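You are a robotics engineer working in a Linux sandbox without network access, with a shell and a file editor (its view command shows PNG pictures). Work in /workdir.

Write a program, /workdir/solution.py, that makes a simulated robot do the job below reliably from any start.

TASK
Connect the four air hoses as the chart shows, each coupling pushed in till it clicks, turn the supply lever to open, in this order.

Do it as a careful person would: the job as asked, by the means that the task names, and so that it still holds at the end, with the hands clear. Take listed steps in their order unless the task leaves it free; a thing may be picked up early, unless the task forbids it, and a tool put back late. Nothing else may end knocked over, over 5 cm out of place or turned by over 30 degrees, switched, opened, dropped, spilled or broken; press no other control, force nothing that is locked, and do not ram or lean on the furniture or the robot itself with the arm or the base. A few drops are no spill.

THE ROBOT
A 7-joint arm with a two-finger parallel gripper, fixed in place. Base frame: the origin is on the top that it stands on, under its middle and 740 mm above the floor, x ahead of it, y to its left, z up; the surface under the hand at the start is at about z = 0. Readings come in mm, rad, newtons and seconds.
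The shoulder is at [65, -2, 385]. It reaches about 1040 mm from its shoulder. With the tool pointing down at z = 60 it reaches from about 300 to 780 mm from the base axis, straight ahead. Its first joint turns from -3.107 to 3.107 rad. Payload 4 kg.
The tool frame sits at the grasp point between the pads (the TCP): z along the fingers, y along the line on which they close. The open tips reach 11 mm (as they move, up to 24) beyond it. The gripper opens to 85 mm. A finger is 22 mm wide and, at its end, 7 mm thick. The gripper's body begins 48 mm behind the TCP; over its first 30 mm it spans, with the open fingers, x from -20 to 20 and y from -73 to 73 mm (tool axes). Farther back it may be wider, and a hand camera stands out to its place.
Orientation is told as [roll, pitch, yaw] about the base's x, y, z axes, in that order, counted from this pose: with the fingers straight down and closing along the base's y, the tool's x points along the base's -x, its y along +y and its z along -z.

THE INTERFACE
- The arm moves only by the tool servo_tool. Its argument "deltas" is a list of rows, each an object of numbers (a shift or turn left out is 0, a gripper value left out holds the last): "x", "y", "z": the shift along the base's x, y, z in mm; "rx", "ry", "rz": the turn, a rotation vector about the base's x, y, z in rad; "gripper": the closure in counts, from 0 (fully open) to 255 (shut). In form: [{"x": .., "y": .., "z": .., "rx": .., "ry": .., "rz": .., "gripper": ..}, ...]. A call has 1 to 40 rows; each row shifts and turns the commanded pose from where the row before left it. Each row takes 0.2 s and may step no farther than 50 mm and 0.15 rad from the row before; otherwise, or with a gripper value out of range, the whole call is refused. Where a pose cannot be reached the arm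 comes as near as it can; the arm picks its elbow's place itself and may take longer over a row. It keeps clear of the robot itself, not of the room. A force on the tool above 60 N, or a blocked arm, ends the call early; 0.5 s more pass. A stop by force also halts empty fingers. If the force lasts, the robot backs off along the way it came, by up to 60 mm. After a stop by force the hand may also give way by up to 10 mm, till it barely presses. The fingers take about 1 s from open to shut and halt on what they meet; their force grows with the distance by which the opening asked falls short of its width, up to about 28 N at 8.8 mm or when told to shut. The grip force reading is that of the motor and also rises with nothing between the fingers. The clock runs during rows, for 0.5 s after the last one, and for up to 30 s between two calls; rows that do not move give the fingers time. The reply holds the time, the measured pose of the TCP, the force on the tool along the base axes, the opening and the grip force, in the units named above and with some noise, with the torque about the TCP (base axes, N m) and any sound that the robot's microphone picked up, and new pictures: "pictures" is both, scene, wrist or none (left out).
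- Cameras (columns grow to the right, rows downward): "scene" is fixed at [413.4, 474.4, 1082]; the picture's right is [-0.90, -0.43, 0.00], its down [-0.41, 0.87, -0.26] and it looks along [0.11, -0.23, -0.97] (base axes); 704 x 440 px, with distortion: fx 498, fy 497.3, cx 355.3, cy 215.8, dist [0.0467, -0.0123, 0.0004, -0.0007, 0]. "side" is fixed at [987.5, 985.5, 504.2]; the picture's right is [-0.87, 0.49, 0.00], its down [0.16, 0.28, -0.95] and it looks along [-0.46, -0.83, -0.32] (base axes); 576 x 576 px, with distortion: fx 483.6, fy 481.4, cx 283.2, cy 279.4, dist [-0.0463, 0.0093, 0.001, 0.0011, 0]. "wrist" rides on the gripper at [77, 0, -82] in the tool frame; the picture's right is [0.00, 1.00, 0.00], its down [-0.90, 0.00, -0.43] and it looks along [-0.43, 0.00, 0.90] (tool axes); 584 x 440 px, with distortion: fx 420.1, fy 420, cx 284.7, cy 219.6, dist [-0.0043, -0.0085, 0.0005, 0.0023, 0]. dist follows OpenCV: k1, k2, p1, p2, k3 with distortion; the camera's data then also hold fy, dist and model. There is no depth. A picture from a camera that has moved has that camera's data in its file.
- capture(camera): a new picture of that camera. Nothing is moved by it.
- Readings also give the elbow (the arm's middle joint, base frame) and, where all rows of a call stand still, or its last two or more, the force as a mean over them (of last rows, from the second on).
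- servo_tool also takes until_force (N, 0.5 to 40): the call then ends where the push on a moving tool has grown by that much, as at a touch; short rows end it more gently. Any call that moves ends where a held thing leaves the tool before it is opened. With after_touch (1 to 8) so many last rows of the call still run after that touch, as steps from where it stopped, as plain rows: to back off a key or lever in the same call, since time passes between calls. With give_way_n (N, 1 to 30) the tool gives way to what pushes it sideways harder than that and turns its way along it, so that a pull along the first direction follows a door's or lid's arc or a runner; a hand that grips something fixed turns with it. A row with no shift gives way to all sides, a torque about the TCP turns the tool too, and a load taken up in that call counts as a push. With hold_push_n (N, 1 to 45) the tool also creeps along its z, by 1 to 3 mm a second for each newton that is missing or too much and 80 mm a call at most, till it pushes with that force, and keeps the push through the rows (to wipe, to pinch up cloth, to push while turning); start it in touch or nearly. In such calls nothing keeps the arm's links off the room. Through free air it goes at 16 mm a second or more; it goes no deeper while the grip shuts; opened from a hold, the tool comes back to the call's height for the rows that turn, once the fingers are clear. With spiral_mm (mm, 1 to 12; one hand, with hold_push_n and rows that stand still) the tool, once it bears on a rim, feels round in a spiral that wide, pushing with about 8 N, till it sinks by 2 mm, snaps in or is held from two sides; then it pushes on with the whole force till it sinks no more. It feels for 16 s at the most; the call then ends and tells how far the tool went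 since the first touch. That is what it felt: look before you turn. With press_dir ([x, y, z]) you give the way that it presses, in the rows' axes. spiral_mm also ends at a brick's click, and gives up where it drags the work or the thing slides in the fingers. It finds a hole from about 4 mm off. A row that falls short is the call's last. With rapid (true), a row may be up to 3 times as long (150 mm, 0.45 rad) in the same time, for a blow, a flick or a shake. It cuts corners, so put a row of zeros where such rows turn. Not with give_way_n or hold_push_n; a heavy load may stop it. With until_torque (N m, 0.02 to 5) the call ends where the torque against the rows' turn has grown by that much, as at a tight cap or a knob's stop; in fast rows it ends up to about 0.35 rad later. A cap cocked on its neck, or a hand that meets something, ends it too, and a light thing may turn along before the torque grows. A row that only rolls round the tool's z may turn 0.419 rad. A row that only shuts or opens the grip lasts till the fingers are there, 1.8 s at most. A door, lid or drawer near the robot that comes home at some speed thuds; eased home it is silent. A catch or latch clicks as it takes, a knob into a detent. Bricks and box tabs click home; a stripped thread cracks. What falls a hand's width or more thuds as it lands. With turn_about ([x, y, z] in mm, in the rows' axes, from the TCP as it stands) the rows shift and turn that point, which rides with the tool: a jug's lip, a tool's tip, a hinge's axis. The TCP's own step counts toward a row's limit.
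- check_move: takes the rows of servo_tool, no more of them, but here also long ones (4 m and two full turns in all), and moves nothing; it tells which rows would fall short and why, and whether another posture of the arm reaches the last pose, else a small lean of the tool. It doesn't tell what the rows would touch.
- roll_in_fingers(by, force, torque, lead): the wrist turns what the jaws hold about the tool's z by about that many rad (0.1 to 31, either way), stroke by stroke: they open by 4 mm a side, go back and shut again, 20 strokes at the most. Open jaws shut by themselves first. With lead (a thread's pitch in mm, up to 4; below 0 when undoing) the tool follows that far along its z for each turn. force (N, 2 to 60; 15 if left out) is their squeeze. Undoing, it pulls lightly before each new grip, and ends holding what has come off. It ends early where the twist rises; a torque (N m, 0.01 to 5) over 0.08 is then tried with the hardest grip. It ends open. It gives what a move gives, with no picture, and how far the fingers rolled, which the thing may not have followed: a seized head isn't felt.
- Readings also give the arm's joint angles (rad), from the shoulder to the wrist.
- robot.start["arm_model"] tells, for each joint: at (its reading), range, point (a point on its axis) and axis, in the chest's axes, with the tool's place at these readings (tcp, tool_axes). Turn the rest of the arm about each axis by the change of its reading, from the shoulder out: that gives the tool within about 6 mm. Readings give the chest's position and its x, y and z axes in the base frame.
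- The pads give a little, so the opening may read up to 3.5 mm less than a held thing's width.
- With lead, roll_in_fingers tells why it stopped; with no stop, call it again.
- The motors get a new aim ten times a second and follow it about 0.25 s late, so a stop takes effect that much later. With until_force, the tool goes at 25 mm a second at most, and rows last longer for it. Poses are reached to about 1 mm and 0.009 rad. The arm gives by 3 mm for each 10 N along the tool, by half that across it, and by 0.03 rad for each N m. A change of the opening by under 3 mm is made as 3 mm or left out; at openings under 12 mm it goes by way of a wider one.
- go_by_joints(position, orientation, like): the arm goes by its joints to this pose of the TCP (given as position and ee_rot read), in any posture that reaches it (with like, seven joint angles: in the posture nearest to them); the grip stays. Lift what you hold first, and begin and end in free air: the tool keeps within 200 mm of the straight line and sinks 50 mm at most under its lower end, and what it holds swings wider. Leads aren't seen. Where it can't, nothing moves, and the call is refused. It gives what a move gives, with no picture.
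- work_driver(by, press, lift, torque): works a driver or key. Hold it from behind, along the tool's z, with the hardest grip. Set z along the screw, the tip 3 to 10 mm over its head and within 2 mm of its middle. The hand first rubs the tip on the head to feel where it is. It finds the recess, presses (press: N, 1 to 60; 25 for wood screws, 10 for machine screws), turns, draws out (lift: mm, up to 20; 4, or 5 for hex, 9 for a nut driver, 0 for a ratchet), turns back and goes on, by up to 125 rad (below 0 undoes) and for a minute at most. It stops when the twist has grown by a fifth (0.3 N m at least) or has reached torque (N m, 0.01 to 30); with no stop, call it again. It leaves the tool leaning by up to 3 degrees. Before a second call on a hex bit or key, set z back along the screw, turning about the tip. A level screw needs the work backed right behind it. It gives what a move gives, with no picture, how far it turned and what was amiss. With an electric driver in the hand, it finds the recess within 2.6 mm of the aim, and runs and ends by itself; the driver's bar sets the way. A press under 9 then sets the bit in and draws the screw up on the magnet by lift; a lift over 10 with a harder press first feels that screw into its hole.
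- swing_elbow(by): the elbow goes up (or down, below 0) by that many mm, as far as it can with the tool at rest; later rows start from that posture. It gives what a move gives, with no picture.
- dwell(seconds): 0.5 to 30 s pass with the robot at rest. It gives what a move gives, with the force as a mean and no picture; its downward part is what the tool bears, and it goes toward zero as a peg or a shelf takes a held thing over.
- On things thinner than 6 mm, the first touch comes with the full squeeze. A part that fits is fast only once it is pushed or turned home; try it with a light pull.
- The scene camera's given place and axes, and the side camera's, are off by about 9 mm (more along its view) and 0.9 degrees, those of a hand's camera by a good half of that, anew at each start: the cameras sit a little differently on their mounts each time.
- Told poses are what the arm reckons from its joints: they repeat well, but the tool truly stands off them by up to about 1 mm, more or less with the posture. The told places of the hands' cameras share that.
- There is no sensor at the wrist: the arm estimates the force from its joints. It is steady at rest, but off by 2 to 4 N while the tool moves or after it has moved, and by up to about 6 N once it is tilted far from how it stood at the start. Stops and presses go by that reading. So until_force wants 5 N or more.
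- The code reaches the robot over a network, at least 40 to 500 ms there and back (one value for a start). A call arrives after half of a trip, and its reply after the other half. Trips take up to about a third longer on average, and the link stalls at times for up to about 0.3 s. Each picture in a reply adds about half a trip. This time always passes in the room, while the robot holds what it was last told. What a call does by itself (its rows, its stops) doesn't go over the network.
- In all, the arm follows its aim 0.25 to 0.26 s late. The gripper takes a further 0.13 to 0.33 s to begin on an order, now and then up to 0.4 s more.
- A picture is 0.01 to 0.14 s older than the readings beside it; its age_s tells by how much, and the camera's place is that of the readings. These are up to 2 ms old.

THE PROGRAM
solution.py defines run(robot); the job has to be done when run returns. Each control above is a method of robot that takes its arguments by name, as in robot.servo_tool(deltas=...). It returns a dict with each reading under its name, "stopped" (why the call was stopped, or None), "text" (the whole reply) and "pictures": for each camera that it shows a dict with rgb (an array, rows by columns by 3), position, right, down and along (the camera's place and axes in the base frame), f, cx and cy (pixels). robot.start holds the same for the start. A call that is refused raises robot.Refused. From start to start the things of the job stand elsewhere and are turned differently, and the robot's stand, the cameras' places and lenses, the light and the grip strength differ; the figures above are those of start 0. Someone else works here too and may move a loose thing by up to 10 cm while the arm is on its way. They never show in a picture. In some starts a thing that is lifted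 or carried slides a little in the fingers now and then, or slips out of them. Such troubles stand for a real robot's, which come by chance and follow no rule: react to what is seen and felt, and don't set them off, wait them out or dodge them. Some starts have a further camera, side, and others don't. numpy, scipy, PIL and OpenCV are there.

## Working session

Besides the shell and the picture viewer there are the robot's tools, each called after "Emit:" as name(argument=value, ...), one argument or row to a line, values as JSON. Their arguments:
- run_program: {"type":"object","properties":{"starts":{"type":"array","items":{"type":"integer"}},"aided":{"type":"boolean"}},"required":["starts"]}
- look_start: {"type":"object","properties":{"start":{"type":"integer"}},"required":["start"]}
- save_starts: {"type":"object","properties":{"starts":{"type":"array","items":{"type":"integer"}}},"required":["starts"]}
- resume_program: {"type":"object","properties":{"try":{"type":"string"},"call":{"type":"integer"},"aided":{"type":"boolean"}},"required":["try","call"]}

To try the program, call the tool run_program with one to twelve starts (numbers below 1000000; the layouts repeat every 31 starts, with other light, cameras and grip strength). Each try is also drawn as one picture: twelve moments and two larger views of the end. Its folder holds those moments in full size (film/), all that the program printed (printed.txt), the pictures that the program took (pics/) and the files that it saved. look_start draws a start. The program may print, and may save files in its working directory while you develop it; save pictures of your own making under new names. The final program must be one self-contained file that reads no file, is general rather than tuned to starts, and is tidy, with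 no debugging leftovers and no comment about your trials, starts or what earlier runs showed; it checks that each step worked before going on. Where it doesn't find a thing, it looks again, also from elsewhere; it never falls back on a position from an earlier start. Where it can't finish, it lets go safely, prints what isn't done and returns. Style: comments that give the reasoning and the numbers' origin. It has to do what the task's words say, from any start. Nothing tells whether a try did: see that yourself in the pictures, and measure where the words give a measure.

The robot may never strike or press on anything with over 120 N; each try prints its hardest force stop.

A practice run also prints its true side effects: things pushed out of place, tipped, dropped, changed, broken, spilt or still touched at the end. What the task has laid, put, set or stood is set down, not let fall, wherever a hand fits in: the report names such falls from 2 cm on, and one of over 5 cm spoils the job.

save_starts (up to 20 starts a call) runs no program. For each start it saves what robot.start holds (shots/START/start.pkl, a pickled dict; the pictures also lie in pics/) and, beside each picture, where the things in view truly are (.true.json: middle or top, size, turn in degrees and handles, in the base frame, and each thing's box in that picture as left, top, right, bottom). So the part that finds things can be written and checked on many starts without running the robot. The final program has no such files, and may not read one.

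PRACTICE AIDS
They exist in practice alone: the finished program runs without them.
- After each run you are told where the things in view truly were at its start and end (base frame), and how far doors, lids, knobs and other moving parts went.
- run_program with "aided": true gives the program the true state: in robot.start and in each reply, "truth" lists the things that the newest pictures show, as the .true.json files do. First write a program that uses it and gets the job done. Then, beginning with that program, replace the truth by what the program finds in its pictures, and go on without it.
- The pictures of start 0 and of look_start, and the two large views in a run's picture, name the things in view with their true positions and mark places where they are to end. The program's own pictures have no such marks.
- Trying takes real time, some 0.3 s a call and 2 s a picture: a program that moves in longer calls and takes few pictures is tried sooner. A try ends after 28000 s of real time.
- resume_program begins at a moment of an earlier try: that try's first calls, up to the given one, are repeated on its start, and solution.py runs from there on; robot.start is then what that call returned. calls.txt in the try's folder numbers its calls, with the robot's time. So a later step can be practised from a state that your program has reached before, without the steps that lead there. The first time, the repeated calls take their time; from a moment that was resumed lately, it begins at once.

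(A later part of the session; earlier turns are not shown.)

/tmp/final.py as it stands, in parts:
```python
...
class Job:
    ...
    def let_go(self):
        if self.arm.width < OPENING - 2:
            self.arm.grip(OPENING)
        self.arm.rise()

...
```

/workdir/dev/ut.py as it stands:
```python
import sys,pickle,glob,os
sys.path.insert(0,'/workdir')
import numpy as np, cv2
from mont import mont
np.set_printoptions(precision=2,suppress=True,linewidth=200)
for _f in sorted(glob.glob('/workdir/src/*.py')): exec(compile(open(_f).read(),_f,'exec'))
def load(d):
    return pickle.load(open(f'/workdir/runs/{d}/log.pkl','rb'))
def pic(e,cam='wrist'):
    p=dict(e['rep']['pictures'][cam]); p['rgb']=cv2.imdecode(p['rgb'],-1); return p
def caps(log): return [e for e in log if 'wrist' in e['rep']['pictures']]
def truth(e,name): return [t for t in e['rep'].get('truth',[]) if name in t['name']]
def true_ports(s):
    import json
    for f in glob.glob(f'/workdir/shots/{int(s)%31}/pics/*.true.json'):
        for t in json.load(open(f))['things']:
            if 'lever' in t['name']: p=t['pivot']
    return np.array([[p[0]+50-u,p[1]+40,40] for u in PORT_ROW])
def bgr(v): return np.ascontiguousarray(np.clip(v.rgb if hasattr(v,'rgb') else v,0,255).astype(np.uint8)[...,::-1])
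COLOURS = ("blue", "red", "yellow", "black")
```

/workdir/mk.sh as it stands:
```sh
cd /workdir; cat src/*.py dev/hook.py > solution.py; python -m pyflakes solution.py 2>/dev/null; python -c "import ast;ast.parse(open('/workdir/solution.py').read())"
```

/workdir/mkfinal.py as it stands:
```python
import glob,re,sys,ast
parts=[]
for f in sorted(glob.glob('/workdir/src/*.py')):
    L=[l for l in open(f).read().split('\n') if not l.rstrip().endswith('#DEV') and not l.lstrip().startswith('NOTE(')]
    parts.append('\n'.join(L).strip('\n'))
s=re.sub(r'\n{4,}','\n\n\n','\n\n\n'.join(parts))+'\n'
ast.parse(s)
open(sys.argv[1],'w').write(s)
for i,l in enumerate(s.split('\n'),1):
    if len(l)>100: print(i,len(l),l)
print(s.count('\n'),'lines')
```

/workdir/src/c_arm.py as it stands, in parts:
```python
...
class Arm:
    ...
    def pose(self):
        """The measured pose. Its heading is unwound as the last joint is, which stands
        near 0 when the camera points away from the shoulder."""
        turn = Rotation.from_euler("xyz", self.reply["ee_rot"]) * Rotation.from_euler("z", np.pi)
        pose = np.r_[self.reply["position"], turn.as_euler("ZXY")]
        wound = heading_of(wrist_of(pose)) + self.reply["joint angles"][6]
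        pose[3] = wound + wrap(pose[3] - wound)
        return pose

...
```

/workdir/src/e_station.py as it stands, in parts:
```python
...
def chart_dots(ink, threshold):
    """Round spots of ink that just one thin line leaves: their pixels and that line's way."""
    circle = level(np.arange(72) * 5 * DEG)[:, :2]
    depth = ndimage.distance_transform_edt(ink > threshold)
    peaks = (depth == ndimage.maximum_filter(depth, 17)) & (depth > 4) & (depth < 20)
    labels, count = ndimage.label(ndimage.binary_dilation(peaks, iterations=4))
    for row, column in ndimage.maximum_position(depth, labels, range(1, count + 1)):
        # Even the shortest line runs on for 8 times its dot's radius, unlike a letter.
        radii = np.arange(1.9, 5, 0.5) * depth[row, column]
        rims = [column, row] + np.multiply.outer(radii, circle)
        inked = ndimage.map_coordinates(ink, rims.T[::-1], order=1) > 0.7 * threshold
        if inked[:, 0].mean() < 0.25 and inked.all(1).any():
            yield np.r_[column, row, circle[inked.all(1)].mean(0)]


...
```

```bash
cd /workdir/dev; cat > t24.py <<'E'
from t6 import *
import re
for b in sys.argv[1:]:
  for d in sorted(glob.glob(f'/workdir/runs/{b}_start*')):
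    r=os.path.basename(d); log=load(r); L=open(d+'/notes.txt').readline(); py=float(re.search(r'\[(.*?)\]',L)[1].split()[1])
    es=[e for e in log if 'elbow' in e['rep']]
    el=np.array([e['rep']['elbow'] for e in es]); j=np.array([e['rep']['joint angles'] for e in es])
    i=el[:,1].argmin(); k=el[:,2].argmin(); m=np.abs(j[30:,2]).argmax()+30 if len(j)>31 else 0
    print(r,'elbow y-port',round(el[i,1]-py),'@',es[i]['n'],'z min',round(el[k,2]),'@',es[k]['n'],'j3 max',j[m,2],'@',es[m]['n'],'|j3|>1:',int((np.abs(j[30:,2])>1).sum()))
E
python t24.py 028 029 030; python - <<'E'
from t6 import *
log=load('030_start1014')
for n in (171,177,179): print(n,log[n-1]['name'],log[n-1]['rep']['text'][:330].replace('\n',' | '))
for e in log[163:184]:
    if 'elbow' in e['rep']: print(e['n'],e['name'],e['rep']['position'],e['rep']['elbow'],e['rep']['joint angles'][2])
E
```

```text
028_start1 elbow y-port -184 @ 441 z min 439 @ 265 j3 max -0.894 @ 57 |j3|>1: 0
028_start10 elbow y-port -171 @ 423 z min 440 @ 129 j3 max -0.817 @ 198 |j3|>1: 0
028_start13 elbow y-port -177 @ 413 z min 542 @ 108 j3 max -1.018 @ 274 |j3|>1: 1
028_start132 elbow y-port -198 @ 401 z min 482 @ 108 j3 max -0.911 @ 64 |j3|>1: 0
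028_start24 elbow y-port -177 @ 439 z min 493 @ 276 j3 max -1.11 @ 59 |j3|>1: 1
028_start25 elbow y-port -197 @ 433 z min 475 @ 195 j3 max -3.026 @ 44 |j3|>1: 21
028_start256 elbow y-port -201 @ 415 z min 487 @ 111 j3 max -0.998 @ 87 |j3|>1: 0
028_start28 elbow y-port -153 @ 444 z min 465 @ 82 j3 max -1.354 @ 61 |j3|>1: 1
028_start39 elbow y-port -206 @ 515 z min 484 @ 126 j3 max -1.08 @ 413 |j3|>1: 1
028_start46 elbow y-port -127 @ 450 z min 496 @ 154 j3 max -1.169 @ 57 |j3|>1: 1
028_start53 elbow y-port -112 @ 340 z min 519 @ 58 j3 max -0.909 @ 176 |j3|>1: 0
028_start55 elbow y-port -175 @ 508 z min 489 @ 344 j3 max 2.215 @ 236 |j3|>1: 16
029_start1000 elbow y-port -222 @ 460 z min 486 @ 102 j3 max -0.895 @ 54 |j3|>1: 0
029_start1001 elbow y-port -136 @ 380 z min 426 @ 207 j3 max -0.866 @ 380 |j3|>1: 0
029_start1002 elbow y-port -40 @ 23 z min 477 @ 21 j3 max 0.808 @ 45 |j3|>1: 0
029_start1003 elbow y-port -133 @ 357 z min 442 @ 105 j3 max -0.829 @ 277 |j3|>1: 0
029_start1004 elbow y-port -155 @ 434 z min 475 @ 57 j3 max -0.771 @ 141 |j3|>1: 0
029_start1005 elbow y-port -159 @ 380 z min 514 @ 111 j3 max -1.002 @ 175 |j3|>1: 2
029_start1006 elbow y-port -128 @ 438 z min 446 @ 407 j3 max -0.927 @ 59 |j3|>1: 0
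029_start1007 elbow y-port -132 @ 461 z min 468 @ 81 j3 max -0.984 @ 60 |j3|>1: 0
029_start1008 elbow y-port -156 @ 440 z min 505 @ 249 j3 max -0.801 @ 292 |j3|>1: 0
029_start1009 elbow y-port -128 @ 395 z min 458 @ 365 j3 max -0.782 @ 128 |j3|>1: 0
029_start1010 elbow y-port -124 @ 563 z min 438 @ 77 j3 max 0.829 @ 132 |j3|>1: 0
029_start1011 elbow y-port -110 @ 396 z min 436 @ 358 j3 max 0.703 @ 207 |j3|>1: 0
030_start1002 elbow y-port -172 @ 501 z min 419 @ 148 j3 max -0.707 @ 58 |j3|>1: 0
030_start1012 elbow y-port -170 @ 521 z min 455 @ 102 j3 max -1.114 @ 410 |j3|>1: 1
030_start1013 elbow y-port -155 @ 406 z min 434 @ 190 j3 max 0.761 @ 370 |j3|>1: 0
030_start1014 elbow y-port -85 @ 140 z min 422 @ 192 j3 max -1.941 @ 178 |j3|>1: 7
030_start1015 elbow y-port -160 @ 388 z min 445 @ 137 j3 max -1.134 @ 83 |j3|>1: 2
030_start1016 elbow y-port -176 @ 427 z min 484 @ 315 j3 max -1.068 @ 58 |j3|>1: 1
030_start1017 elbow y-port -170 @ 414 z min 485 @ 175 j3 max -1.007 @ 204 |j3|>1: 1
030_start1018 elbow y-port -199 @ 406 z min 446 @ 164 j3 max -0.974 @ 58 |j3|>1: 0
030_start1019 elbow y-port -217 @ 423 z min 443 @ 111 j3 max -1.107 @ 225 |j3|>1: 2
030_start1020 elbow y-port -145 @ 474 z min 466 @ 80 j3 max -1.089 @ 60 |j3|>1: 1
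030_start1021 elbow y-port -110 @ 383 z min 474 @ 330 j3 max -0.714 @ 317 |j3|>1: 0
030_start1022 elbow y-port -188 @ 402 z min 442 @ 244 j3 max -0.782 @ 194 |j3|>1: 0
171 swing_elbow time_s: 253.7 | position: [68.6, 343.6, 367.0] | ee_rot: [-0.005, 0.278, -2.62] | wrist_force: [1.6, -0.4, 1.7] | wrist_torque: [-0.06, 0.26, 0.02] | gripper_width: 85.2 | finger_force: 0.1 | joint angles: [0.798, 0.173, -1.107, 1.948, 0.48, 1.101, -1.588] | elbow: [113.0, 42.1, 800.1] | out of reach, approached as far as the arm can: row 1 | chest
177 swing_elbow time_s: 259.6 | position: [25.3, 299.5, 349.5] | ee_rot: [-0.002, 0.279, -2.527] | wrist_force: [-0.2, 0.6, 2.3] | wrist_torque: [-0.06, -0.04, -0.05] | gripper_width: 85.2 | finger_force: 0.0 | joint angles: [0.621, 0.271, -1.564, 2.073, 0.611, 1.143, -1.852] | elbow: [152.9, 52.0, 792.3] | out of reach, approached as far as the arm can: row 1 | c
179 swing_elbow time_s: 265.5 | position: [309.6, 294.4, 349.5] | ee_rot: [0.005, 0.279, -2.004] | wrist_force: [0.2, 1.7, 1.0] | wrist_torque: [-0.28, 0.0, 0.06] | gripper_width: 85.2 | finger_force: 0.1 | joint angles: [-0.195, 0.215, -1.145, 1.995, 0.195, 0.789, 0.105] | elbow: [141.0, -25.2, 797.0] | out of reach, approached as far as the arm can: row 1 | ches
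164 servo_tool [295.8, 147.3, 413.0] [8.1, -7.1, 802.0] -0.274
166 servo_tool [248.7, 309.5, 400.5] [62.0, -5.9, 806.0] -0.592
167 go_by_joints [249.2, 309.1, 399.8] [63.1, -5.7, 806.1] -0.59
168 servo_tool [249.2, 309.2, 399.9] [63.1, -5.7, 806.1] -0.59
170 servo_tool [68.3, 343.4, 366.6] [114.0, 43.1, 800.1] -1.105
171 swing_elbow [68.6, 343.6, 367.0] [113.0, 42.1, 800.1] -1.107
172 servo_tool [-21.9, 360.8, 349.2] [92.3, 154.0, 775.1] -0.808
174 swing_elbow [-21.9, 360.8, 349.1] [90.8, 154.0, 775.1] -0.806
175 servo_tool [25.6, 299.3, 349.5] [152.9, 51.0, 792.1] -1.567
177 swing_elbow [25.3, 299.5, 349.5] [152.9, 52.0, 792.3] -1.564
178 servo_tool [310.1, 294.2, 349.3] [392.7, -73.0, 631.0] -1.941
179 swing_elbow [309.6, 294.4, 349.5] [141.0, -25.2, 797.0] -1.145
180 servo_tool [549.0, 289.6, 350.4] [349.0, -36.9, 687.8] -1.018
182 swing_elbow [548.7, 289.8, 349.8] [294.2, 37.9, 732.0] -0.375
183 servo_tool [753.7, 60.9, 349.3] [419.9, -34.1, 599.9] -0.267
```

```bash
cd /workdir; sh mk.sh; python mkfinal.py /tmp/final.py; grep -c "perched\|let_go(42)" solution.py; cd dev; python t12.py 2 027_1:203,227
cat > ok.py <<'E'
import re,sys,glob
for d in sorted(glob.glob(f'/workdir/runs/{sys.argv[1]}_start*')): print(d, open(d+'/printed.txt').read()[:200])
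E
python ok.py 030 | head -3
```

```text
1422 lines
3
027_start1 203 0.7 [('B', '', 1, 0, None, 1516), ('R', '', 1, 0, None, 1522), ('Y', 'B', 1, 0, None, 2414), ('K', '', 0, 1, None, 313)]
027_start1 227 0.2 [('B', '', 1, 0, None, 1516), ('R', '', 0, 0, 3, 421), ('Y', 'B', 0, 0, 7, 1211), ('K', '', 0, 1, 0, 309)]
/workdir/runs/030_start1002 All four hoses are connected as the chart shows, and the supply is open.
real 1027 cpu 26
```

Emit:
run_program(
  starts=[1023,1024,1025,1026,1027,1028,1029,1030,1032,1033,1039,1041],
)

```text
start 1023: the program ran to its end; ended at 824 s after 459 calls; force stops 0; side effects: none; picture: runs/031_start1023/film.png
truly, at the start (base frame, mm): blue air hose middle [549.0, 205.0, 3.0]; blue hose coupling middle [761.0, 194.0, 7.0], turned -93.0 degrees; blue hose coupling middle [337.0, 220.0, 7.0], turned -93.0 degrees; black air hose middle [428.0, 171.0, 3.0]; black hose coupling middle [640.0, 169.0, 7.0], turned -90.0 degrees; black hose coupling middle [215.0, 168.0, 7.0], turned -90.0 degrees; red air hose middle [511.0, 327.0, 3.0]; red hose coupling middle [724.0, 328.0, 7.0], turned -90.0 degrees; red hose coupling middle [299.0, 330.0, 7.0], turned -90.0 degrees; yellow air hose middle [459.0, 245.0, 3.0]; yellow hose coupling middle [672.0, 237.0, 7.0], turned -92.0 degrees; yellow hose coupling middle [247.0, 250.0, 7.0], turned -92.0 degrees; supply lever middle [421.0, 70.0, 108.0], turned to 0.0 degrees (shut 0.0, open 90.0)
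truly, at the end (base frame, mm): blue air hose middle [574.0, 226.0, 24.0]; blue hose coupling middle [507.0, 119.0, 40.0], turned 0.0 degrees; blue hose coupling middle [630.0, 120.0, 40.0], turned -176.0 degrees; black air hose middle [552.0, 217.0, 32.0]; black hose coupling middle [431.0, 119.0, 40.0], turned 0.0 degrees; black hose coupling middle [670.0, 119.0, 40.0], turned 179.0 degrees; red air hose middle [370.0, 221.0, 24.0]; red hose coupling middle [469.0, 119.0, 40.0], turned 180.0 degrees; red hose coupling middle [270.0, 119.0, 40.0], turned 0.0 degrees; yellow air hose middle [309.0, 226.0, 21.0]; yellow hose coupling middle [393.0, 119.0, 40.0], turned 180.0 degrees; yellow hose coupling middle [230.0, 119.0, 40.0], turned 0.0 degrees; supply lever middle [400.0, 91.0, 108.0], turned to 90.0 degrees (shut 0.0, open 90.0); piping chart middle [827.0, -14.0, 133.0], turned -165.0 degrees
truly, parts that move: supply lever turns from 0 (shut) to 90 (open) degrees: 0 at the start, 0 to 90 on the way, 90 at the end
All four hoses are connected as the chart shows, and the supply is open.
real 1117 cpu 22

start 1024: the program ran to its end; ended at 588 s after 402 calls; force stops 0; side effects: none; picture: runs/031_start1024/film.png
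truly, at the start (base frame, mm): blue air hose middle [647.0, 168.0, 3.0]; blue hose coupling middle [858.0, 195.0, 7.0], turned -87.0 degrees; blue hose coupling middle [436.0, 143.0, 7.0], turned -87.0 degrees; black air hose middle [582.0, 160.0, 5.0]; black hose coupling middle [792.0, 133.0, 7.0], turned -101.0 degrees; black hose coupling middle [370.0, 166.0, 7.0], turned -89.0 degrees; red air hose middle [515.0, 350.0, 3.0]; red hose coupling middle [726.0, 372.0, 7.0], turned -85.0 degrees; red hose coupling middle [303.0, 332.0, 7.0], turned -85.0 degrees; yellow air hose middle [491.0, 277.0, 3.0]; yellow hose coupling middle [703.0, 267.0, 7.0], turned -92.0 degrees; yellow hose coupling middle [278.0, 284.0, 7.0], turned -92.0 degrees; supply lever middle [521.0, 70.0, 108.0], turned to 0.0 degrees (shut 0.0, open 90.0)
truly, at the end (base frame, mm): blue air hose middle [667.0, 227.0, 20.0]; blue hose coupling middle [730.0, 119.0, 40.0], turned -180.0 degrees; blue hose coupling middle [607.0, 119.0, 40.0], turned 1.0 degrees; black air hose middle [640.0, 211.0, 28.0]; black hose coupling middle [531.0, 119.0, 40.0], turned -180.0 degrees; black hose coupling middle [770.0, 119.0, 40.0], turned -1.0 degrees; red air hose middle [468.0, 220.0, 21.0]; red hose coupling middle [569.0, 119.0, 40.0], turned 180.0 degrees; red hose coupling middle [370.0, 119.0, 40.0], turned 0.0 degrees; yellow air hose middle [411.0, 224.0, 21.0]; yellow hose coupling middle [330.0, 120.0, 40.0], turned -180.0 degrees; yellow hose coupling middle [493.0, 119.0, 40.0], turned 0.0 degrees; supply lever middle [500.0, 91.0, 108.0], turned to 90.0 degrees (shut 0.0, open 90.0)
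truly, parts that move: supply lever turns from 0 (shut) to 90 (open) degrees: 0 at the start, 0 to 90 on the way, 90 at the end
All four hoses are connected as the chart shows, and the supply is open.
real 847 cpu 22

start 1025: the program ran to its end; ended at 680 s after 443 calls; force stops 0; side effects: none; picture: runs/031_start1025/film.png
truly, at the start (base frame, mm): blue air hose middle [515.0, 108.0, 3.0]; blue hose coupling middle [724.0, 77.0, 7.0], turned -93.0 degrees; blue hose coupling middle [307.0, 153.0, 7.0], turned -101.0 degrees; black air hose middle [375.0, 19.0, 3.0]; black hose coupling middle [586.0, -4.0, 7.0], turned -96.0 degrees; black hose coupling middle [163.0, 38.0, 7.0], turned -96.0 degrees; red air hose middle [511.0, 201.0, 3.0]; red hose coupling middle [723.0, 194.0, 7.0], turned -92.0 degrees; red hose coupling middle [298.0, 212.0, 7.0], turned -92.0 degrees; yellow air hose middle [404.0, 91.0, 5.0]; yellow hose coupling middle [608.0, 136.0, 7.0], turned -70.0 degrees; yellow hose coupling middle [193.0, 94.0, 7.0], turned -98.0 degrees; supply lever middle [421.0, -80.0, 108.0], turned to 0.0 degrees (shut 0.0, open 90.0)
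truly, at the end (base frame, mm): blue air hose middle [570.0, 79.0, 25.0]; blue hose coupling middle [630.0, -31.0, 40.0], turned 1.0 degrees; blue hose coupling middle [507.0, -31.0, 40.0], turned 179.0 degrees; black air hose middle [551.0, 65.0, 25.0]; black hose coupling middle [431.0, -30.0, 40.0], turned 0.0 degrees; black hose coupling middle [670.0, -31.0, 40.0], turned -179.0 degrees; red air hose middle [367.0, 71.0, 20.0]; red hose coupling middle [469.0, -30.0, 40.0], turned -179.0 degrees; red hose coupling middle [270.0, -30.0, 40.0], turned 0.0 degrees; yellow air hose middle [309.0, 76.0, 21.0]; yellow hose coupling middle [393.0, -31.0, 40.0], turned -180.0 degrees; yellow hose coupling middle [230.0, -30.0, 40.0], turned 0.0 degrees; supply lever middle [400.0, -59.0, 108.0], turned to 90.0 degrees (shut 0.0, open 90.0); piping chart middle [817.0, -215.0, 133.0], turned 178.0 degrees
truly, parts that move: supply lever turns from 0 (shut) to 90 (open) degrees: 0 at the start, 0 to 90 on the way, 90 at the end
All four hoses are connected as the chart shows, and the supply is open.
real 958 cpu 24

start 1026: the program ran to its end; ended at 725 s after 435 calls; force stops 0; side effects: none; picture: runs/031_start1026/film.png
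truly, at the start (base frame, mm): blue air hose middle [644.0, 171.0, 3.0]; blue hose coupling middle [856.0, 167.0, 7.0], turned -92.0 degrees; blue hose coupling middle [431.0, 180.0, 7.0], turned -92.0 degrees; black air hose middle [661.0, 90.0, 3.0]; black hose coupling middle [870.0, 127.0, 7.0], turned -79.0 degrees; black hose coupling middle [452.0, 49.0, 7.0], turned -79.0 degrees; red air hose middle [622.0, 243.0, 3.0]; red hose coupling middle [835.0, 241.0, 7.0], turned -91.0 degrees; red hose coupling middle [410.0, 249.0, 7.0], turned -91.0 degrees; yellow air hose middle [498.0, 118.0, 3.0]; yellow hose coupling middle [711.0, 112.0, 7.0], turned -91.0 degrees; yellow hose coupling middle [286.0, 121.0, 7.0], turned -91.0 degrees; supply lever middle [571.0, -30.0, 108.0], turned to 0.0 degrees (shut 0.0, open 90.0)
truly, at the end (base frame, mm): blue air hose middle [726.0, 125.0, 24.0]; blue hose coupling middle [657.0, 20.0, 40.0], turned 1.0 degrees; blue hose coupling middle [780.0, 20.0, 40.0], turned 179.0 degrees; black air hose middle [698.0, 115.0, 20.0]; black hose coupling middle [820.0, 20.0, 40.0], turned -179.0 degrees; black hose coupling middle [581.0, 20.0, 40.0], turned 0.0 degrees; red air hose middle [518.0, 122.0, 25.0]; red hose coupling middle [619.0, 20.0, 40.0], turned 179.0 degrees; red hose coupling middle [420.0, 20.0, 40.0], turned 0.0 degrees; yellow air hose middle [460.0, 126.0, 21.0]; yellow hose coupling middle [543.0, 20.0, 40.0], turned -180.0 degrees; yellow hose coupling middle [380.0, 20.0, 40.0], turned 0.0 degrees; supply lever middle [550.0, -9.0, 108.0], turned to 90.0 degrees (shut 0.0, open 90.0); piping chart middle [974.0, -149.0, 133.0], turned -174.0 degrees
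truly, parts that move: supply lever turns from 0 (shut) to 90 (open) degrees: 0 at the start, 0 to 90 on the way, 90 at the end
All four hoses are connected as the chart shows, and the supply is open.
real 1020 cpu 20

start 1027: the program ran to its end; ended at 629 s after 419 calls; force stops 0; side effects: none; picture: runs/031_start1027/film.png
truly, at the start (base frame, mm): blue air hose middle [608.0, 137.0, 4.0]; blue hose coupling middle [819.0, 163.0, 7.0], turned -83.0 degrees; blue hose coupling middle [397.0, 111.0, 7.0], turned -85.0 degrees; black air hose middle [455.0, 117.0, 3.0]; black hose coupling middle [667.0, 106.0, 7.0], turned -92.0 degrees; black hose coupling middle [242.0, 123.0, 7.0], turned -92.0 degrees; red air hose middle [553.0, 271.0, 3.0]; red hose coupling middle [765.0, 250.0, 7.0], turned -96.0 degrees; red hose coupling middle [342.0, 296.0, 7.0], turned -96.0 degrees; yellow air hose middle [402.0, 205.0, 3.0]; yellow hose coupling middle [612.0, 172.0, 7.0], turned -98.0 degrees; yellow hose coupling middle [192.0, 234.0, 7.0], turned -98.0 degrees; supply lever middle [471.0, 20.0, 108.0], turned to 0.0 degrees (shut 0.0, open 90.0)
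truly, at the end (base frame, mm): blue air hose middle [623.0, 176.0, 24.0]; blue hose coupling middle [557.0, 69.0, 40.0], turned 1.0 degrees; blue hose coupling middle [680.0, 69.0, 40.0], turned -180.0 degrees; black air hose middle [602.0, 162.0, 23.0]; black hose coupling middle [720.0, 69.0, 40.0], turned 0.0 degrees; black hose coupling middle [481.0, 69.0, 40.0], turned -180.0 degrees; red air hose middle [418.0, 172.0, 27.0]; red hose coupling middle [519.0, 69.0, 40.0], turned -179.0 degrees; red hose coupling middle [320.0, 69.0, 40.0], turned 0.0 degrees; yellow air hose middle [364.0, 176.0, 24.0]; yellow hose coupling middle [280.0, 70.0, 40.0], turned 1.0 degrees; yellow hose coupling middle [443.0, 69.0, 40.0], turned -179.0 degrees; supply lever middle [450.0, 41.0, 108.0], turned to 90.0 degrees (shut 0.0, open 90.0)
truly, parts that move: supply lever turns from 0 (shut) to 90 (open) degrees: 0 at the start, 0 to 90 on the way, 90 at the end
All four hoses are connected as the chart shows, and the supply is open.
real 853 cpu 19

start 1028: the program ran to its end; ended at 667 s after 444 calls; force stops 0; side effects: none; picture: runs/031_start1028/film.png
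truly, at the start (base frame, mm): blue air hose middle [468.0, 285.0, 3.0]; blue hose coupling middle [680.0, 291.0, 7.0], turned -89.0 degrees; blue hose coupling middle [255.0, 282.0, 7.0], turned -89.0 degrees; black air hose middle [393.0, 172.0, 3.0]; black hose coupling middle [603.0, 157.0, 7.0], turned -85.0 degrees; black hose coupling middle [182.0, 197.0, 7.0], turned -94.0 degrees; red air hose middle [592.0, 360.0, 3.0]; red hose coupling middle [804.0, 378.0, 7.0], turned -86.0 degrees; red hose coupling middle [380.0, 346.0, 7.0], turned -86.0 degrees; yellow air hose middle [558.0, 195.0, 4.0]; yellow hose coupling middle [769.0, 210.0, 7.0], turned -91.0 degrees; yellow hose coupling middle [355.0, 140.0, 7.0], turned -73.0 degrees; supply lever middle [471.0, 70.0, 108.0], turned to 0.0 degrees (shut 0.0, open 90.0)
truly, at the end (base frame, mm): blue air hose middle [622.0, 227.0, 25.0]; blue hose coupling middle [557.0, 119.0, 40.0], turned 1.0 degrees; blue hose coupling middle [680.0, 119.0, 40.0], turned -179.0 degrees; black air hose middle [601.0, 215.0, 23.0]; black hose coupling middle [481.0, 119.0, 40.0], turned 0.0 degrees; black hose coupling middle [720.0, 119.0, 40.0], turned -179.0 degrees; red air hose middle [419.0, 222.0, 26.0]; red hose coupling middle [519.0, 120.0, 40.0], turned -179.0 degrees; red hose coupling middle [320.0, 120.0, 40.0], turned -1.0 degrees; yellow air hose middle [359.0, 226.0, 21.0]; yellow hose coupling middle [443.0, 119.0, 40.0], turned -179.0 degrees; yellow hose coupling middle [280.0, 120.0, 40.0], turned 0.0 degrees; supply lever middle [450.0, 91.0, 108.0], turned to 90.0 degrees (shut 0.0, open 90.0)
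truly, parts that move: supply lever turns from 0 (shut) to 90 (open) degrees: 0 at the start, 0 to 90 on the way, 90 at the end
All four hoses are connected as the chart shows, and the supply is open.
real 942 cpu 22

start 1029: the program ran to its end; ended at 640 s after 436 calls; force stops 0; side effects: none; picture: runs/031_start1029/film.png
truly, at the start (base frame, mm): blue air hose middle [368.0, 150.0, 5.0]; blue hose coupling middle [579.0, 161.0, 7.0], turned -83.0 degrees; blue hose coupling middle [156.0, 164.0, 7.0], turned -96.0 degrees; black air hose middle [416.0, 25.0, 3.0]; black hose coupling middle [629.0, 18.0, 7.0], turned -91.0 degrees; black hose coupling middle [204.0, 28.0, 7.0], turned -91.0 degrees; red air hose middle [555.0, 121.0, 5.0]; red hose coupling middle [764.0, 88.0, 7.0], turned -96.0 degrees; red hose coupling middle [347.0, 164.0, 7.0], turned -99.0 degrees; yellow air hose middle [567.0, 106.0, 3.0]; yellow hose coupling middle [773.0, 158.0, 7.0], turned -75.0 degrees; yellow hose coupling middle [359.0, 64.0, 7.0], turned -83.0 degrees; supply lever middle [471.0, -80.0, 108.0], turned to 0.0 degrees (shut 0.0, open 90.0)
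truly, at the end (base frame, mm): blue air hose middle [626.0, 78.0, 22.0]; blue hose coupling middle [680.0, -31.0, 40.0], turned 179.0 degrees; blue hose coupling middle [557.0, -31.0, 40.0], turned 180.0 degrees; black air hose middle [598.0, 67.0, 31.0]; black hose coupling middle [720.0, -31.0, 40.0], turned 180.0 degrees; black hose coupling middle [481.0, -30.0, 40.0], turned -3.0 degrees; red air hose middle [417.0, 73.0, 25.0]; red hose coupling middle [519.0, -31.0, 40.0], turned 179.0 degrees; red hose coupling middle [320.0, -31.0, 40.0], turned -180.0 degrees; yellow air hose middle [359.0, 76.0, 21.0]; yellow hose coupling middle [443.0, -31.0, 40.0], turned 180.0 degrees; yellow hose coupling middle [280.0, -30.0, 40.0], turned 2.0 degrees; supply lever middle [450.0, -59.0, 108.0], turned to 90.0 degrees (shut 0.0, open 90.0)
truly, parts that move: supply lever turns from 0 (shut) to 90 (open) degrees: 0 at the start, 0 to 90 on the way, 90 at the end
All four hoses are connected as the chart shows, and the supply is open.
real 869 cpu 22

start 1030: the program ran to its end; ended at 696 s after 435 calls; force stops 0; side effects: none; picture: runs/031_start1030/film.png
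truly, at the start (base frame, mm): blue air hose middle [368.0, 186.0, 3.0]; blue hose coupling middle [580.0, 194.0, 7.0], turned -88.0 degrees; blue hose coupling middle [155.0, 182.0, 7.0], turned -88.0 degrees; black air hose middle [432.0, 47.0, 3.0]; black hose coupling middle [644.0, 39.0, 7.0], turned -92.0 degrees; black hose coupling middle [219.0, 51.0, 7.0], turned -92.0 degrees; red air hose middle [461.0, 232.0, 3.0]; red hose coupling middle [671.0, 199.0, 7.0], turned -99.0 degrees; red hose coupling middle [251.0, 269.0, 7.0], turned -99.0 degrees; yellow air hose middle [368.0, 122.0, 3.0]; yellow hose coupling middle [581.0, 120.0, 7.0], turned -90.0 degrees; yellow hose coupling middle [156.0, 121.0, 7.0], turned -90.0 degrees; supply lever middle [421.0, -30.0, 108.0], turned to 0.0 degrees (shut 0.0, open 90.0)
truly, at the end (base frame, mm): blue air hose middle [570.0, 129.0, 24.0]; blue hose coupling middle [630.0, 19.0, 40.0], turned 0.0 degrees; blue hose coupling middle [507.0, 19.0, 40.0], turned -180.0 degrees; black air hose middle [549.0, 115.0, 22.0]; black hose coupling middle [670.0, 19.0, 40.0], turned -180.0 degrees; black hose coupling middle [431.0, 19.0, 40.0], turned 0.0 degrees; red air hose middle [370.0, 123.0, 27.0]; red hose coupling middle [469.0, 19.0, 40.0], turned 0.0 degrees; red hose coupling middle [270.0, 19.0, 40.0], turned 180.0 degrees; yellow air hose middle [309.0, 126.0, 21.0]; yellow hose coupling middle [393.0, 20.0, 40.0], turned 179.0 degrees; yellow hose coupling middle [230.0, 19.0, 40.0], turned 0.0 degrees; supply lever middle [400.0, -9.0, 108.0], turned to 90.0 degrees (shut 0.0, open 90.0); piping chart middle [835.0, -125.0, 133.0], turned -168.0 degrees
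truly, parts that move: supply lever turns from 0 (shut) to 90 (open) degrees: 0 at the start, 0 to 90 on the way, 90 at the end
All four hoses are connected as the chart shows, and the supply is open.
real 923 cpu 22

start 1032: the program ran to its end; ended at 728 s after 516 calls; force stops 0; side effects: none; picture: runs/031_start1032/film.png
truly, at the start (base frame, mm): blue air hose middle [559.0, 105.0, 3.0]; blue hose coupling middle [772.0, 118.0, 7.0], turned -87.0 degrees; blue hose coupling middle [347.0, 95.0, 7.0], turned -88.0 degrees; black air hose middle [349.0, 152.0, 4.0]; black hose coupling middle [548.0, 77.0, 7.0], turned -120.0 degrees; black hose coupling middle [145.0, 212.0, 7.0], turned -106.0 degrees; red air hose middle [409.0, 306.0, 3.0]; red hose coupling middle [622.0, 303.0, 7.0], turned -91.0 degrees; red hose coupling middle [197.0, 314.0, 7.0], turned -91.0 degrees; yellow air hose middle [474.0, 169.0, 4.0]; yellow hose coupling middle [686.0, 170.0, 7.0], turned -89.0 degrees; yellow hose coupling middle [262.0, 157.0, 7.0], turned -89.0 degrees; supply lever middle [421.0, 20.0, 108.0], turned to 0.0 degrees (shut 0.0, open 90.0)
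truly, at the end (base frame, mm): blue air hose middle [563.0, 180.0, 22.0]; blue hose coupling middle [507.0, 69.0, 40.0], turned 179.0 degrees; blue hose coupling middle [630.0, 70.0, 40.0], turned 2.0 degrees; black air hose middle [551.0, 167.0, 30.0]; black hose coupling middle [431.0, 69.0, 40.0], turned 0.0 degrees; black hose coupling middle [670.0, 69.0, 40.0], turned 0.0 degrees; red air hose middle [368.0, 171.0, 20.0]; red hose coupling middle [469.0, 69.0, 40.0], turned 180.0 degrees; red hose coupling middle [270.0, 69.0, 40.0], turned 0.0 degrees; yellow air hose middle [310.0, 176.0, 21.0]; yellow hose coupling middle [393.0, 69.0, 40.0], turned 179.0 degrees; yellow hose coupling middle [230.0, 70.0, 40.0], turned 0.0 degrees; supply lever middle [400.0, 41.0, 108.0], turned to 90.0 degrees (shut 0.0, open 90.0)
truly, parts that move: supply lever turns from 0 (shut) to 90 (open) degrees: 0 at the start, 0 to 90 on the way, 90 at the end
All four hoses are connected as the chart shows, and the supply is open.
real 1036 cpu 22

start 1033: the program ran to its end; ended at 687 s after 471 calls; force stops 0; side effects: none; picture: runs/031_start1033/film.png
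truly, at the start (base frame, mm): blue air hose middle [522.0, 230.0, 3.0]; blue hose coupling middle [726.0, 288.0, 7.0], turned -74.0 degrees; blue hose coupling middle [317.0, 172.0, 7.0], turned -69.0 degrees; black air hose middle [739.0, 151.0, 3.0]; black hose coupling middle [941.0, 86.0, 7.0], turned -107.0 degrees; black hose coupling middle [537.0, 217.0, 7.0], turned -106.0 degrees; red air hose middle [554.0, 357.0, 3.0]; red hose coupling middle [765.0, 376.0, 7.0], turned -85.0 degrees; red hose coupling middle [342.0, 341.0, 7.0], turned -85.0 degrees; yellow air hose middle [595.0, 163.0, 4.0]; yellow hose coupling middle [808.0, 166.0, 7.0], turned -89.0 degrees; yellow hose coupling middle [384.0, 182.0, 8.0], turned 73.0 degrees; supply lever middle [571.0, 70.0, 108.0], turned to 0.0 degrees (shut 0.0, open 90.0)
truly, at the end (base frame, mm): blue air hose middle [721.0, 224.0, 23.0]; blue hose coupling middle [657.0, 120.0, 40.0], turned -180.0 degrees; blue hose coupling middle [780.0, 119.0, 40.0], turned -179.0 degrees; black air hose middle [701.0, 213.0, 20.0]; black hose coupling middle [581.0, 119.0, 40.0], turned -179.0 degrees; black hose coupling middle [820.0, 119.0, 40.0], turned 3.0 degrees; red air hose middle [517.0, 222.0, 25.0]; red hose coupling middle [619.0, 120.0, 40.0], turned -179.0 degrees; red hose coupling middle [420.0, 120.0, 40.0], turned -1.0 degrees; yellow air hose middle [462.0, 224.0, 21.0]; yellow hose coupling middle [380.0, 120.0, 40.0], turned 0.0 degrees; yellow hose coupling middle [543.0, 119.0, 40.0], turned 0.0 degrees; supply lever middle [550.0, 91.0, 108.0], turned to 90.0 degrees (shut 0.0, open 90.0)
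truly, parts that move: supply lever turns from 0 (shut) to 90 (open) degrees: 0 at the start, 0 to 90 on the way, 90 at the end
All four hoses are connected as the chart shows, and the supply is open.
real 990 cpu 23

start 1039: the program ran to its end; ended at 684 s after 411 calls; force stops 0; side effects: none; picture: runs/031_start1039/film.png
truly, at the start (base frame, mm): blue air hose middle [282.0, 224.0, 3.0]; blue hose coupling middle [494.0, 216.0, 7.0], turned -93.0 degrees; blue hose coupling middle [70.0, 235.0, 7.0], turned -93.0 degrees; black air hose middle [529.0, 112.0, 3.0]; black hose coupling middle [737.0, 69.0, 7.0], turned -101.0 degrees; black hose coupling middle [320.0, 150.0, 7.0], turned -101.0 degrees; red air hose middle [388.0, 303.0, 3.0]; red hose coupling middle [600.0, 286.0, 7.0], turned -95.0 degrees; red hose coupling middle [176.0, 325.0, 7.0], turned -95.0 degrees; yellow air hose middle [351.0, 84.0, 3.0]; yellow hose coupling middle [563.0, 93.0, 7.0], turned -87.0 degrees; yellow hose coupling middle [139.0, 72.0, 7.0], turned -87.0 degrees; supply lever middle [371.0, 20.0, 108.0], turned to 0.0 degrees (shut 0.0, open 90.0); piping chart middle [803.0, -84.0, 133.0], turned -174.0 degrees
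truly, at the end (base frame, mm): blue air hose middle [522.0, 176.0, 23.0]; blue hose coupling middle [457.0, 69.0, 40.0], turned 0.0 degrees; blue hose coupling middle [580.0, 69.0, 40.0], turned 180.0 degrees; black air hose middle [504.0, 166.0, 30.0]; black hose coupling middle [381.0, 70.0, 40.0], turned 0.0 degrees; black hose coupling middle [620.0, 69.0, 40.0], turned 180.0 degrees; red air hose middle [318.0, 172.0, 29.0]; red hose coupling middle [419.0, 69.0, 40.0], turned 179.0 degrees; red hose coupling middle [220.0, 69.0, 40.0], turned 0.0 degrees; yellow air hose middle [259.0, 176.0, 21.0]; yellow hose coupling middle [343.0, 69.0, 40.0], turned 179.0 degrees; yellow hose coupling middle [180.0, 70.0, 40.0], turned 0.0 degrees; supply lever middle [350.0, 41.0, 108.0], turned to 90.0 degrees (shut 0.0, open 90.0)
truly, parts that move: supply lever turns from 0 (shut) to 90 (open) degrees: 0 at the start, 0 to 90 on the way, 90 at the end
All four hoses are connected as the chart shows, and the supply is open.
real 867 cpu 19

start 1041: the program ran to its end; ended at 660 s after 436 calls; force stops 0; side effects: none; picture: runs/031_start1041/film.png
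truly, at the start (base frame, mm): blue air hose middle [437.0, 207.0, 3.0]; blue hose coupling middle [649.0, 185.0, 7.0], turned -97.0 degrees; blue hose coupling middle [227.0, 232.0, 7.0], turned -95.0 degrees; black air hose middle [516.0, 89.0, 3.0]; black hose coupling middle [728.0, 102.0, 7.0], turned -86.0 degrees; black hose coupling middle [304.0, 73.0, 7.0], turned -86.0 degrees; red air hose middle [511.0, 218.0, 4.0]; red hose coupling middle [724.0, 225.0, 7.0], turned -88.0 degrees; red hose coupling middle [299.0, 211.0, 7.0], turned -91.0 degrees; yellow air hose middle [584.0, 68.0, 3.0]; yellow hose coupling middle [797.0, 76.0, 7.0], turned -87.0 degrees; yellow hose coupling middle [372.0, 55.0, 7.0], turned -87.0 degrees; supply lever middle [471.0, -30.0, 108.0], turned to 0.0 degrees (shut 0.0, open 90.0)
truly, at the end (base frame, mm): blue air hose middle [616.0, 128.0, 21.0]; blue hose coupling middle [680.0, 19.0, 40.0], turned -179.0 degrees; blue hose coupling middle [557.0, 19.0, 40.0], turned 0.0 degrees; black air hose middle [598.0, 118.0, 29.0]; black hose coupling middle [719.0, 20.0, 40.0], turned -178.0 degrees; black hose coupling middle [481.0, 19.0, 40.0], turned 180.0 degrees; red air hose middle [426.0, 121.0, 25.0]; red hose coupling middle [519.0, 19.0, 40.0], turned 1.0 degrees; red hose coupling middle [320.0, 19.0, 40.0], turned 180.0 degrees; yellow air hose middle [356.0, 125.0, 20.0]; yellow hose coupling middle [443.0, 19.0, 40.0], turned -179.0 degrees; yellow hose coupling middle [280.0, 19.0, 40.0], turned -1.0 degrees; supply lever middle [450.0, -9.0, 108.0], turned to 90.0 degrees (shut 0.0, open 90.0); piping chart middle [871.0, -134.0, 133.0], turned -170.0 degrees
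truly, parts that move: supply lever turns from 0 (shut) to 90 (open) degrees: 0 at the start, 0 to 90 on the way, 90 at the end
All four hoses are connected as the chart shows, and the supply is open.
real 918 cpu 23
```

```bash
cd /workdir; python dev/sm.py 031 2>&1 | cut -c1-220 | head -120; ls; wc -l src/*.py
```

```text
1023 | 43:B~ 69:Y~ 92:K~ 116:Y7 146:Y5 178:B2 213:B1 !miss !miss !miss 267:R3 301:R~ 320:R~ 343:R6 375:K4 407:K0
1024 | 42:Y~ 67:K~ 92:B1 125:B2 158:R6 190:R3 224:Y7 252:K~ 271:Y5 !miss 315:K4 !miss !miss 352:K0
1025 | 43:Y~ 68:B~ 93:K~ 124:R6 158:R3 196:K4 232:K0 !miss 279:B~ 301:B1 335:B2 367:Y7 397:Y5
1026 | 44:B~ 66:Y~ 87:K4 119:K~ 142:K0 175:Y5 !miss !miss !miss 225:Y7 256:B2 !miss 296:B~ 320:B1 355:R6 387:R3
1027 | 48:B~ 72:Y~ 97:K~ 122:K0 158:K4 !miss 194:Y7 !miss 230:Y5 266:R6 298:R3 333:B2 368:B1
1028 | 56:B~ 80:Y~ 104:K~ 127:K0 162:K4 190:Y5 221:Y7 !miss !miss !miss !miss !miss 280:R6 313:R3 350:B2 386:B1
1029 | 45:K~ 73:B~ 95:B~ 118:R~ 144:Y7 !miss 186:Y5 219:B2 251:B1 !miss 292:R3 322:R6 357:K4 387:K0
1030 | 42:B~ 66:R~ 89:Y~ 113:K~ 137:K0 171:K4 204:Y5 236:Y7 268:R~ 290:B1 325:B2 357:R6 388:R3
1032 | 48:Y~ 70:K~ 96:B~ 119:B1 !miss !miss !miss !miss !miss !miss !miss !miss !sway !sway !sway !sway !jam 222:B~ 244:B2 277:R6 312:R3 349:Y7 377:Y~ 396:Y5 427:K4 460:K0
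1033 | 38:B~ 62:Y~ 85:K4 !miss !miss !miss !miss !miss !miss !miss !miss !miss !carry 159:K4 191:K0 230:B2 !miss 268:B1 303:Y~ 328:Y7 355:Y5 392:R6 423:R3
1039 | 42:B~ 68:K~ 93:Y~ 114:Y7 149:Y5 180:B2 215:B1 251:K4 282:K0 320:R6 <he arm was blocked (u@345> 361:R3
1041 | 46:K~ 70:Y5 106:Y~ 130:Y~ 153:Y7 186:R~ 211:B1 251:B2 287:R6 318:R3 354:K4 382:K0 !miss
dev
mk.sh
mkfinal.py
mont.py
pics
runs
shots
solution.py
src
start0
v
  156 src/a_head.py
   77 src/b_view.py
  133 src/c_arm.py
   86 src/d_ports.py
  150 src/e_station.py
  184 src/f_table.py
  278 src/g_plan.py
  375 src/h_job.py
 1439 total
```

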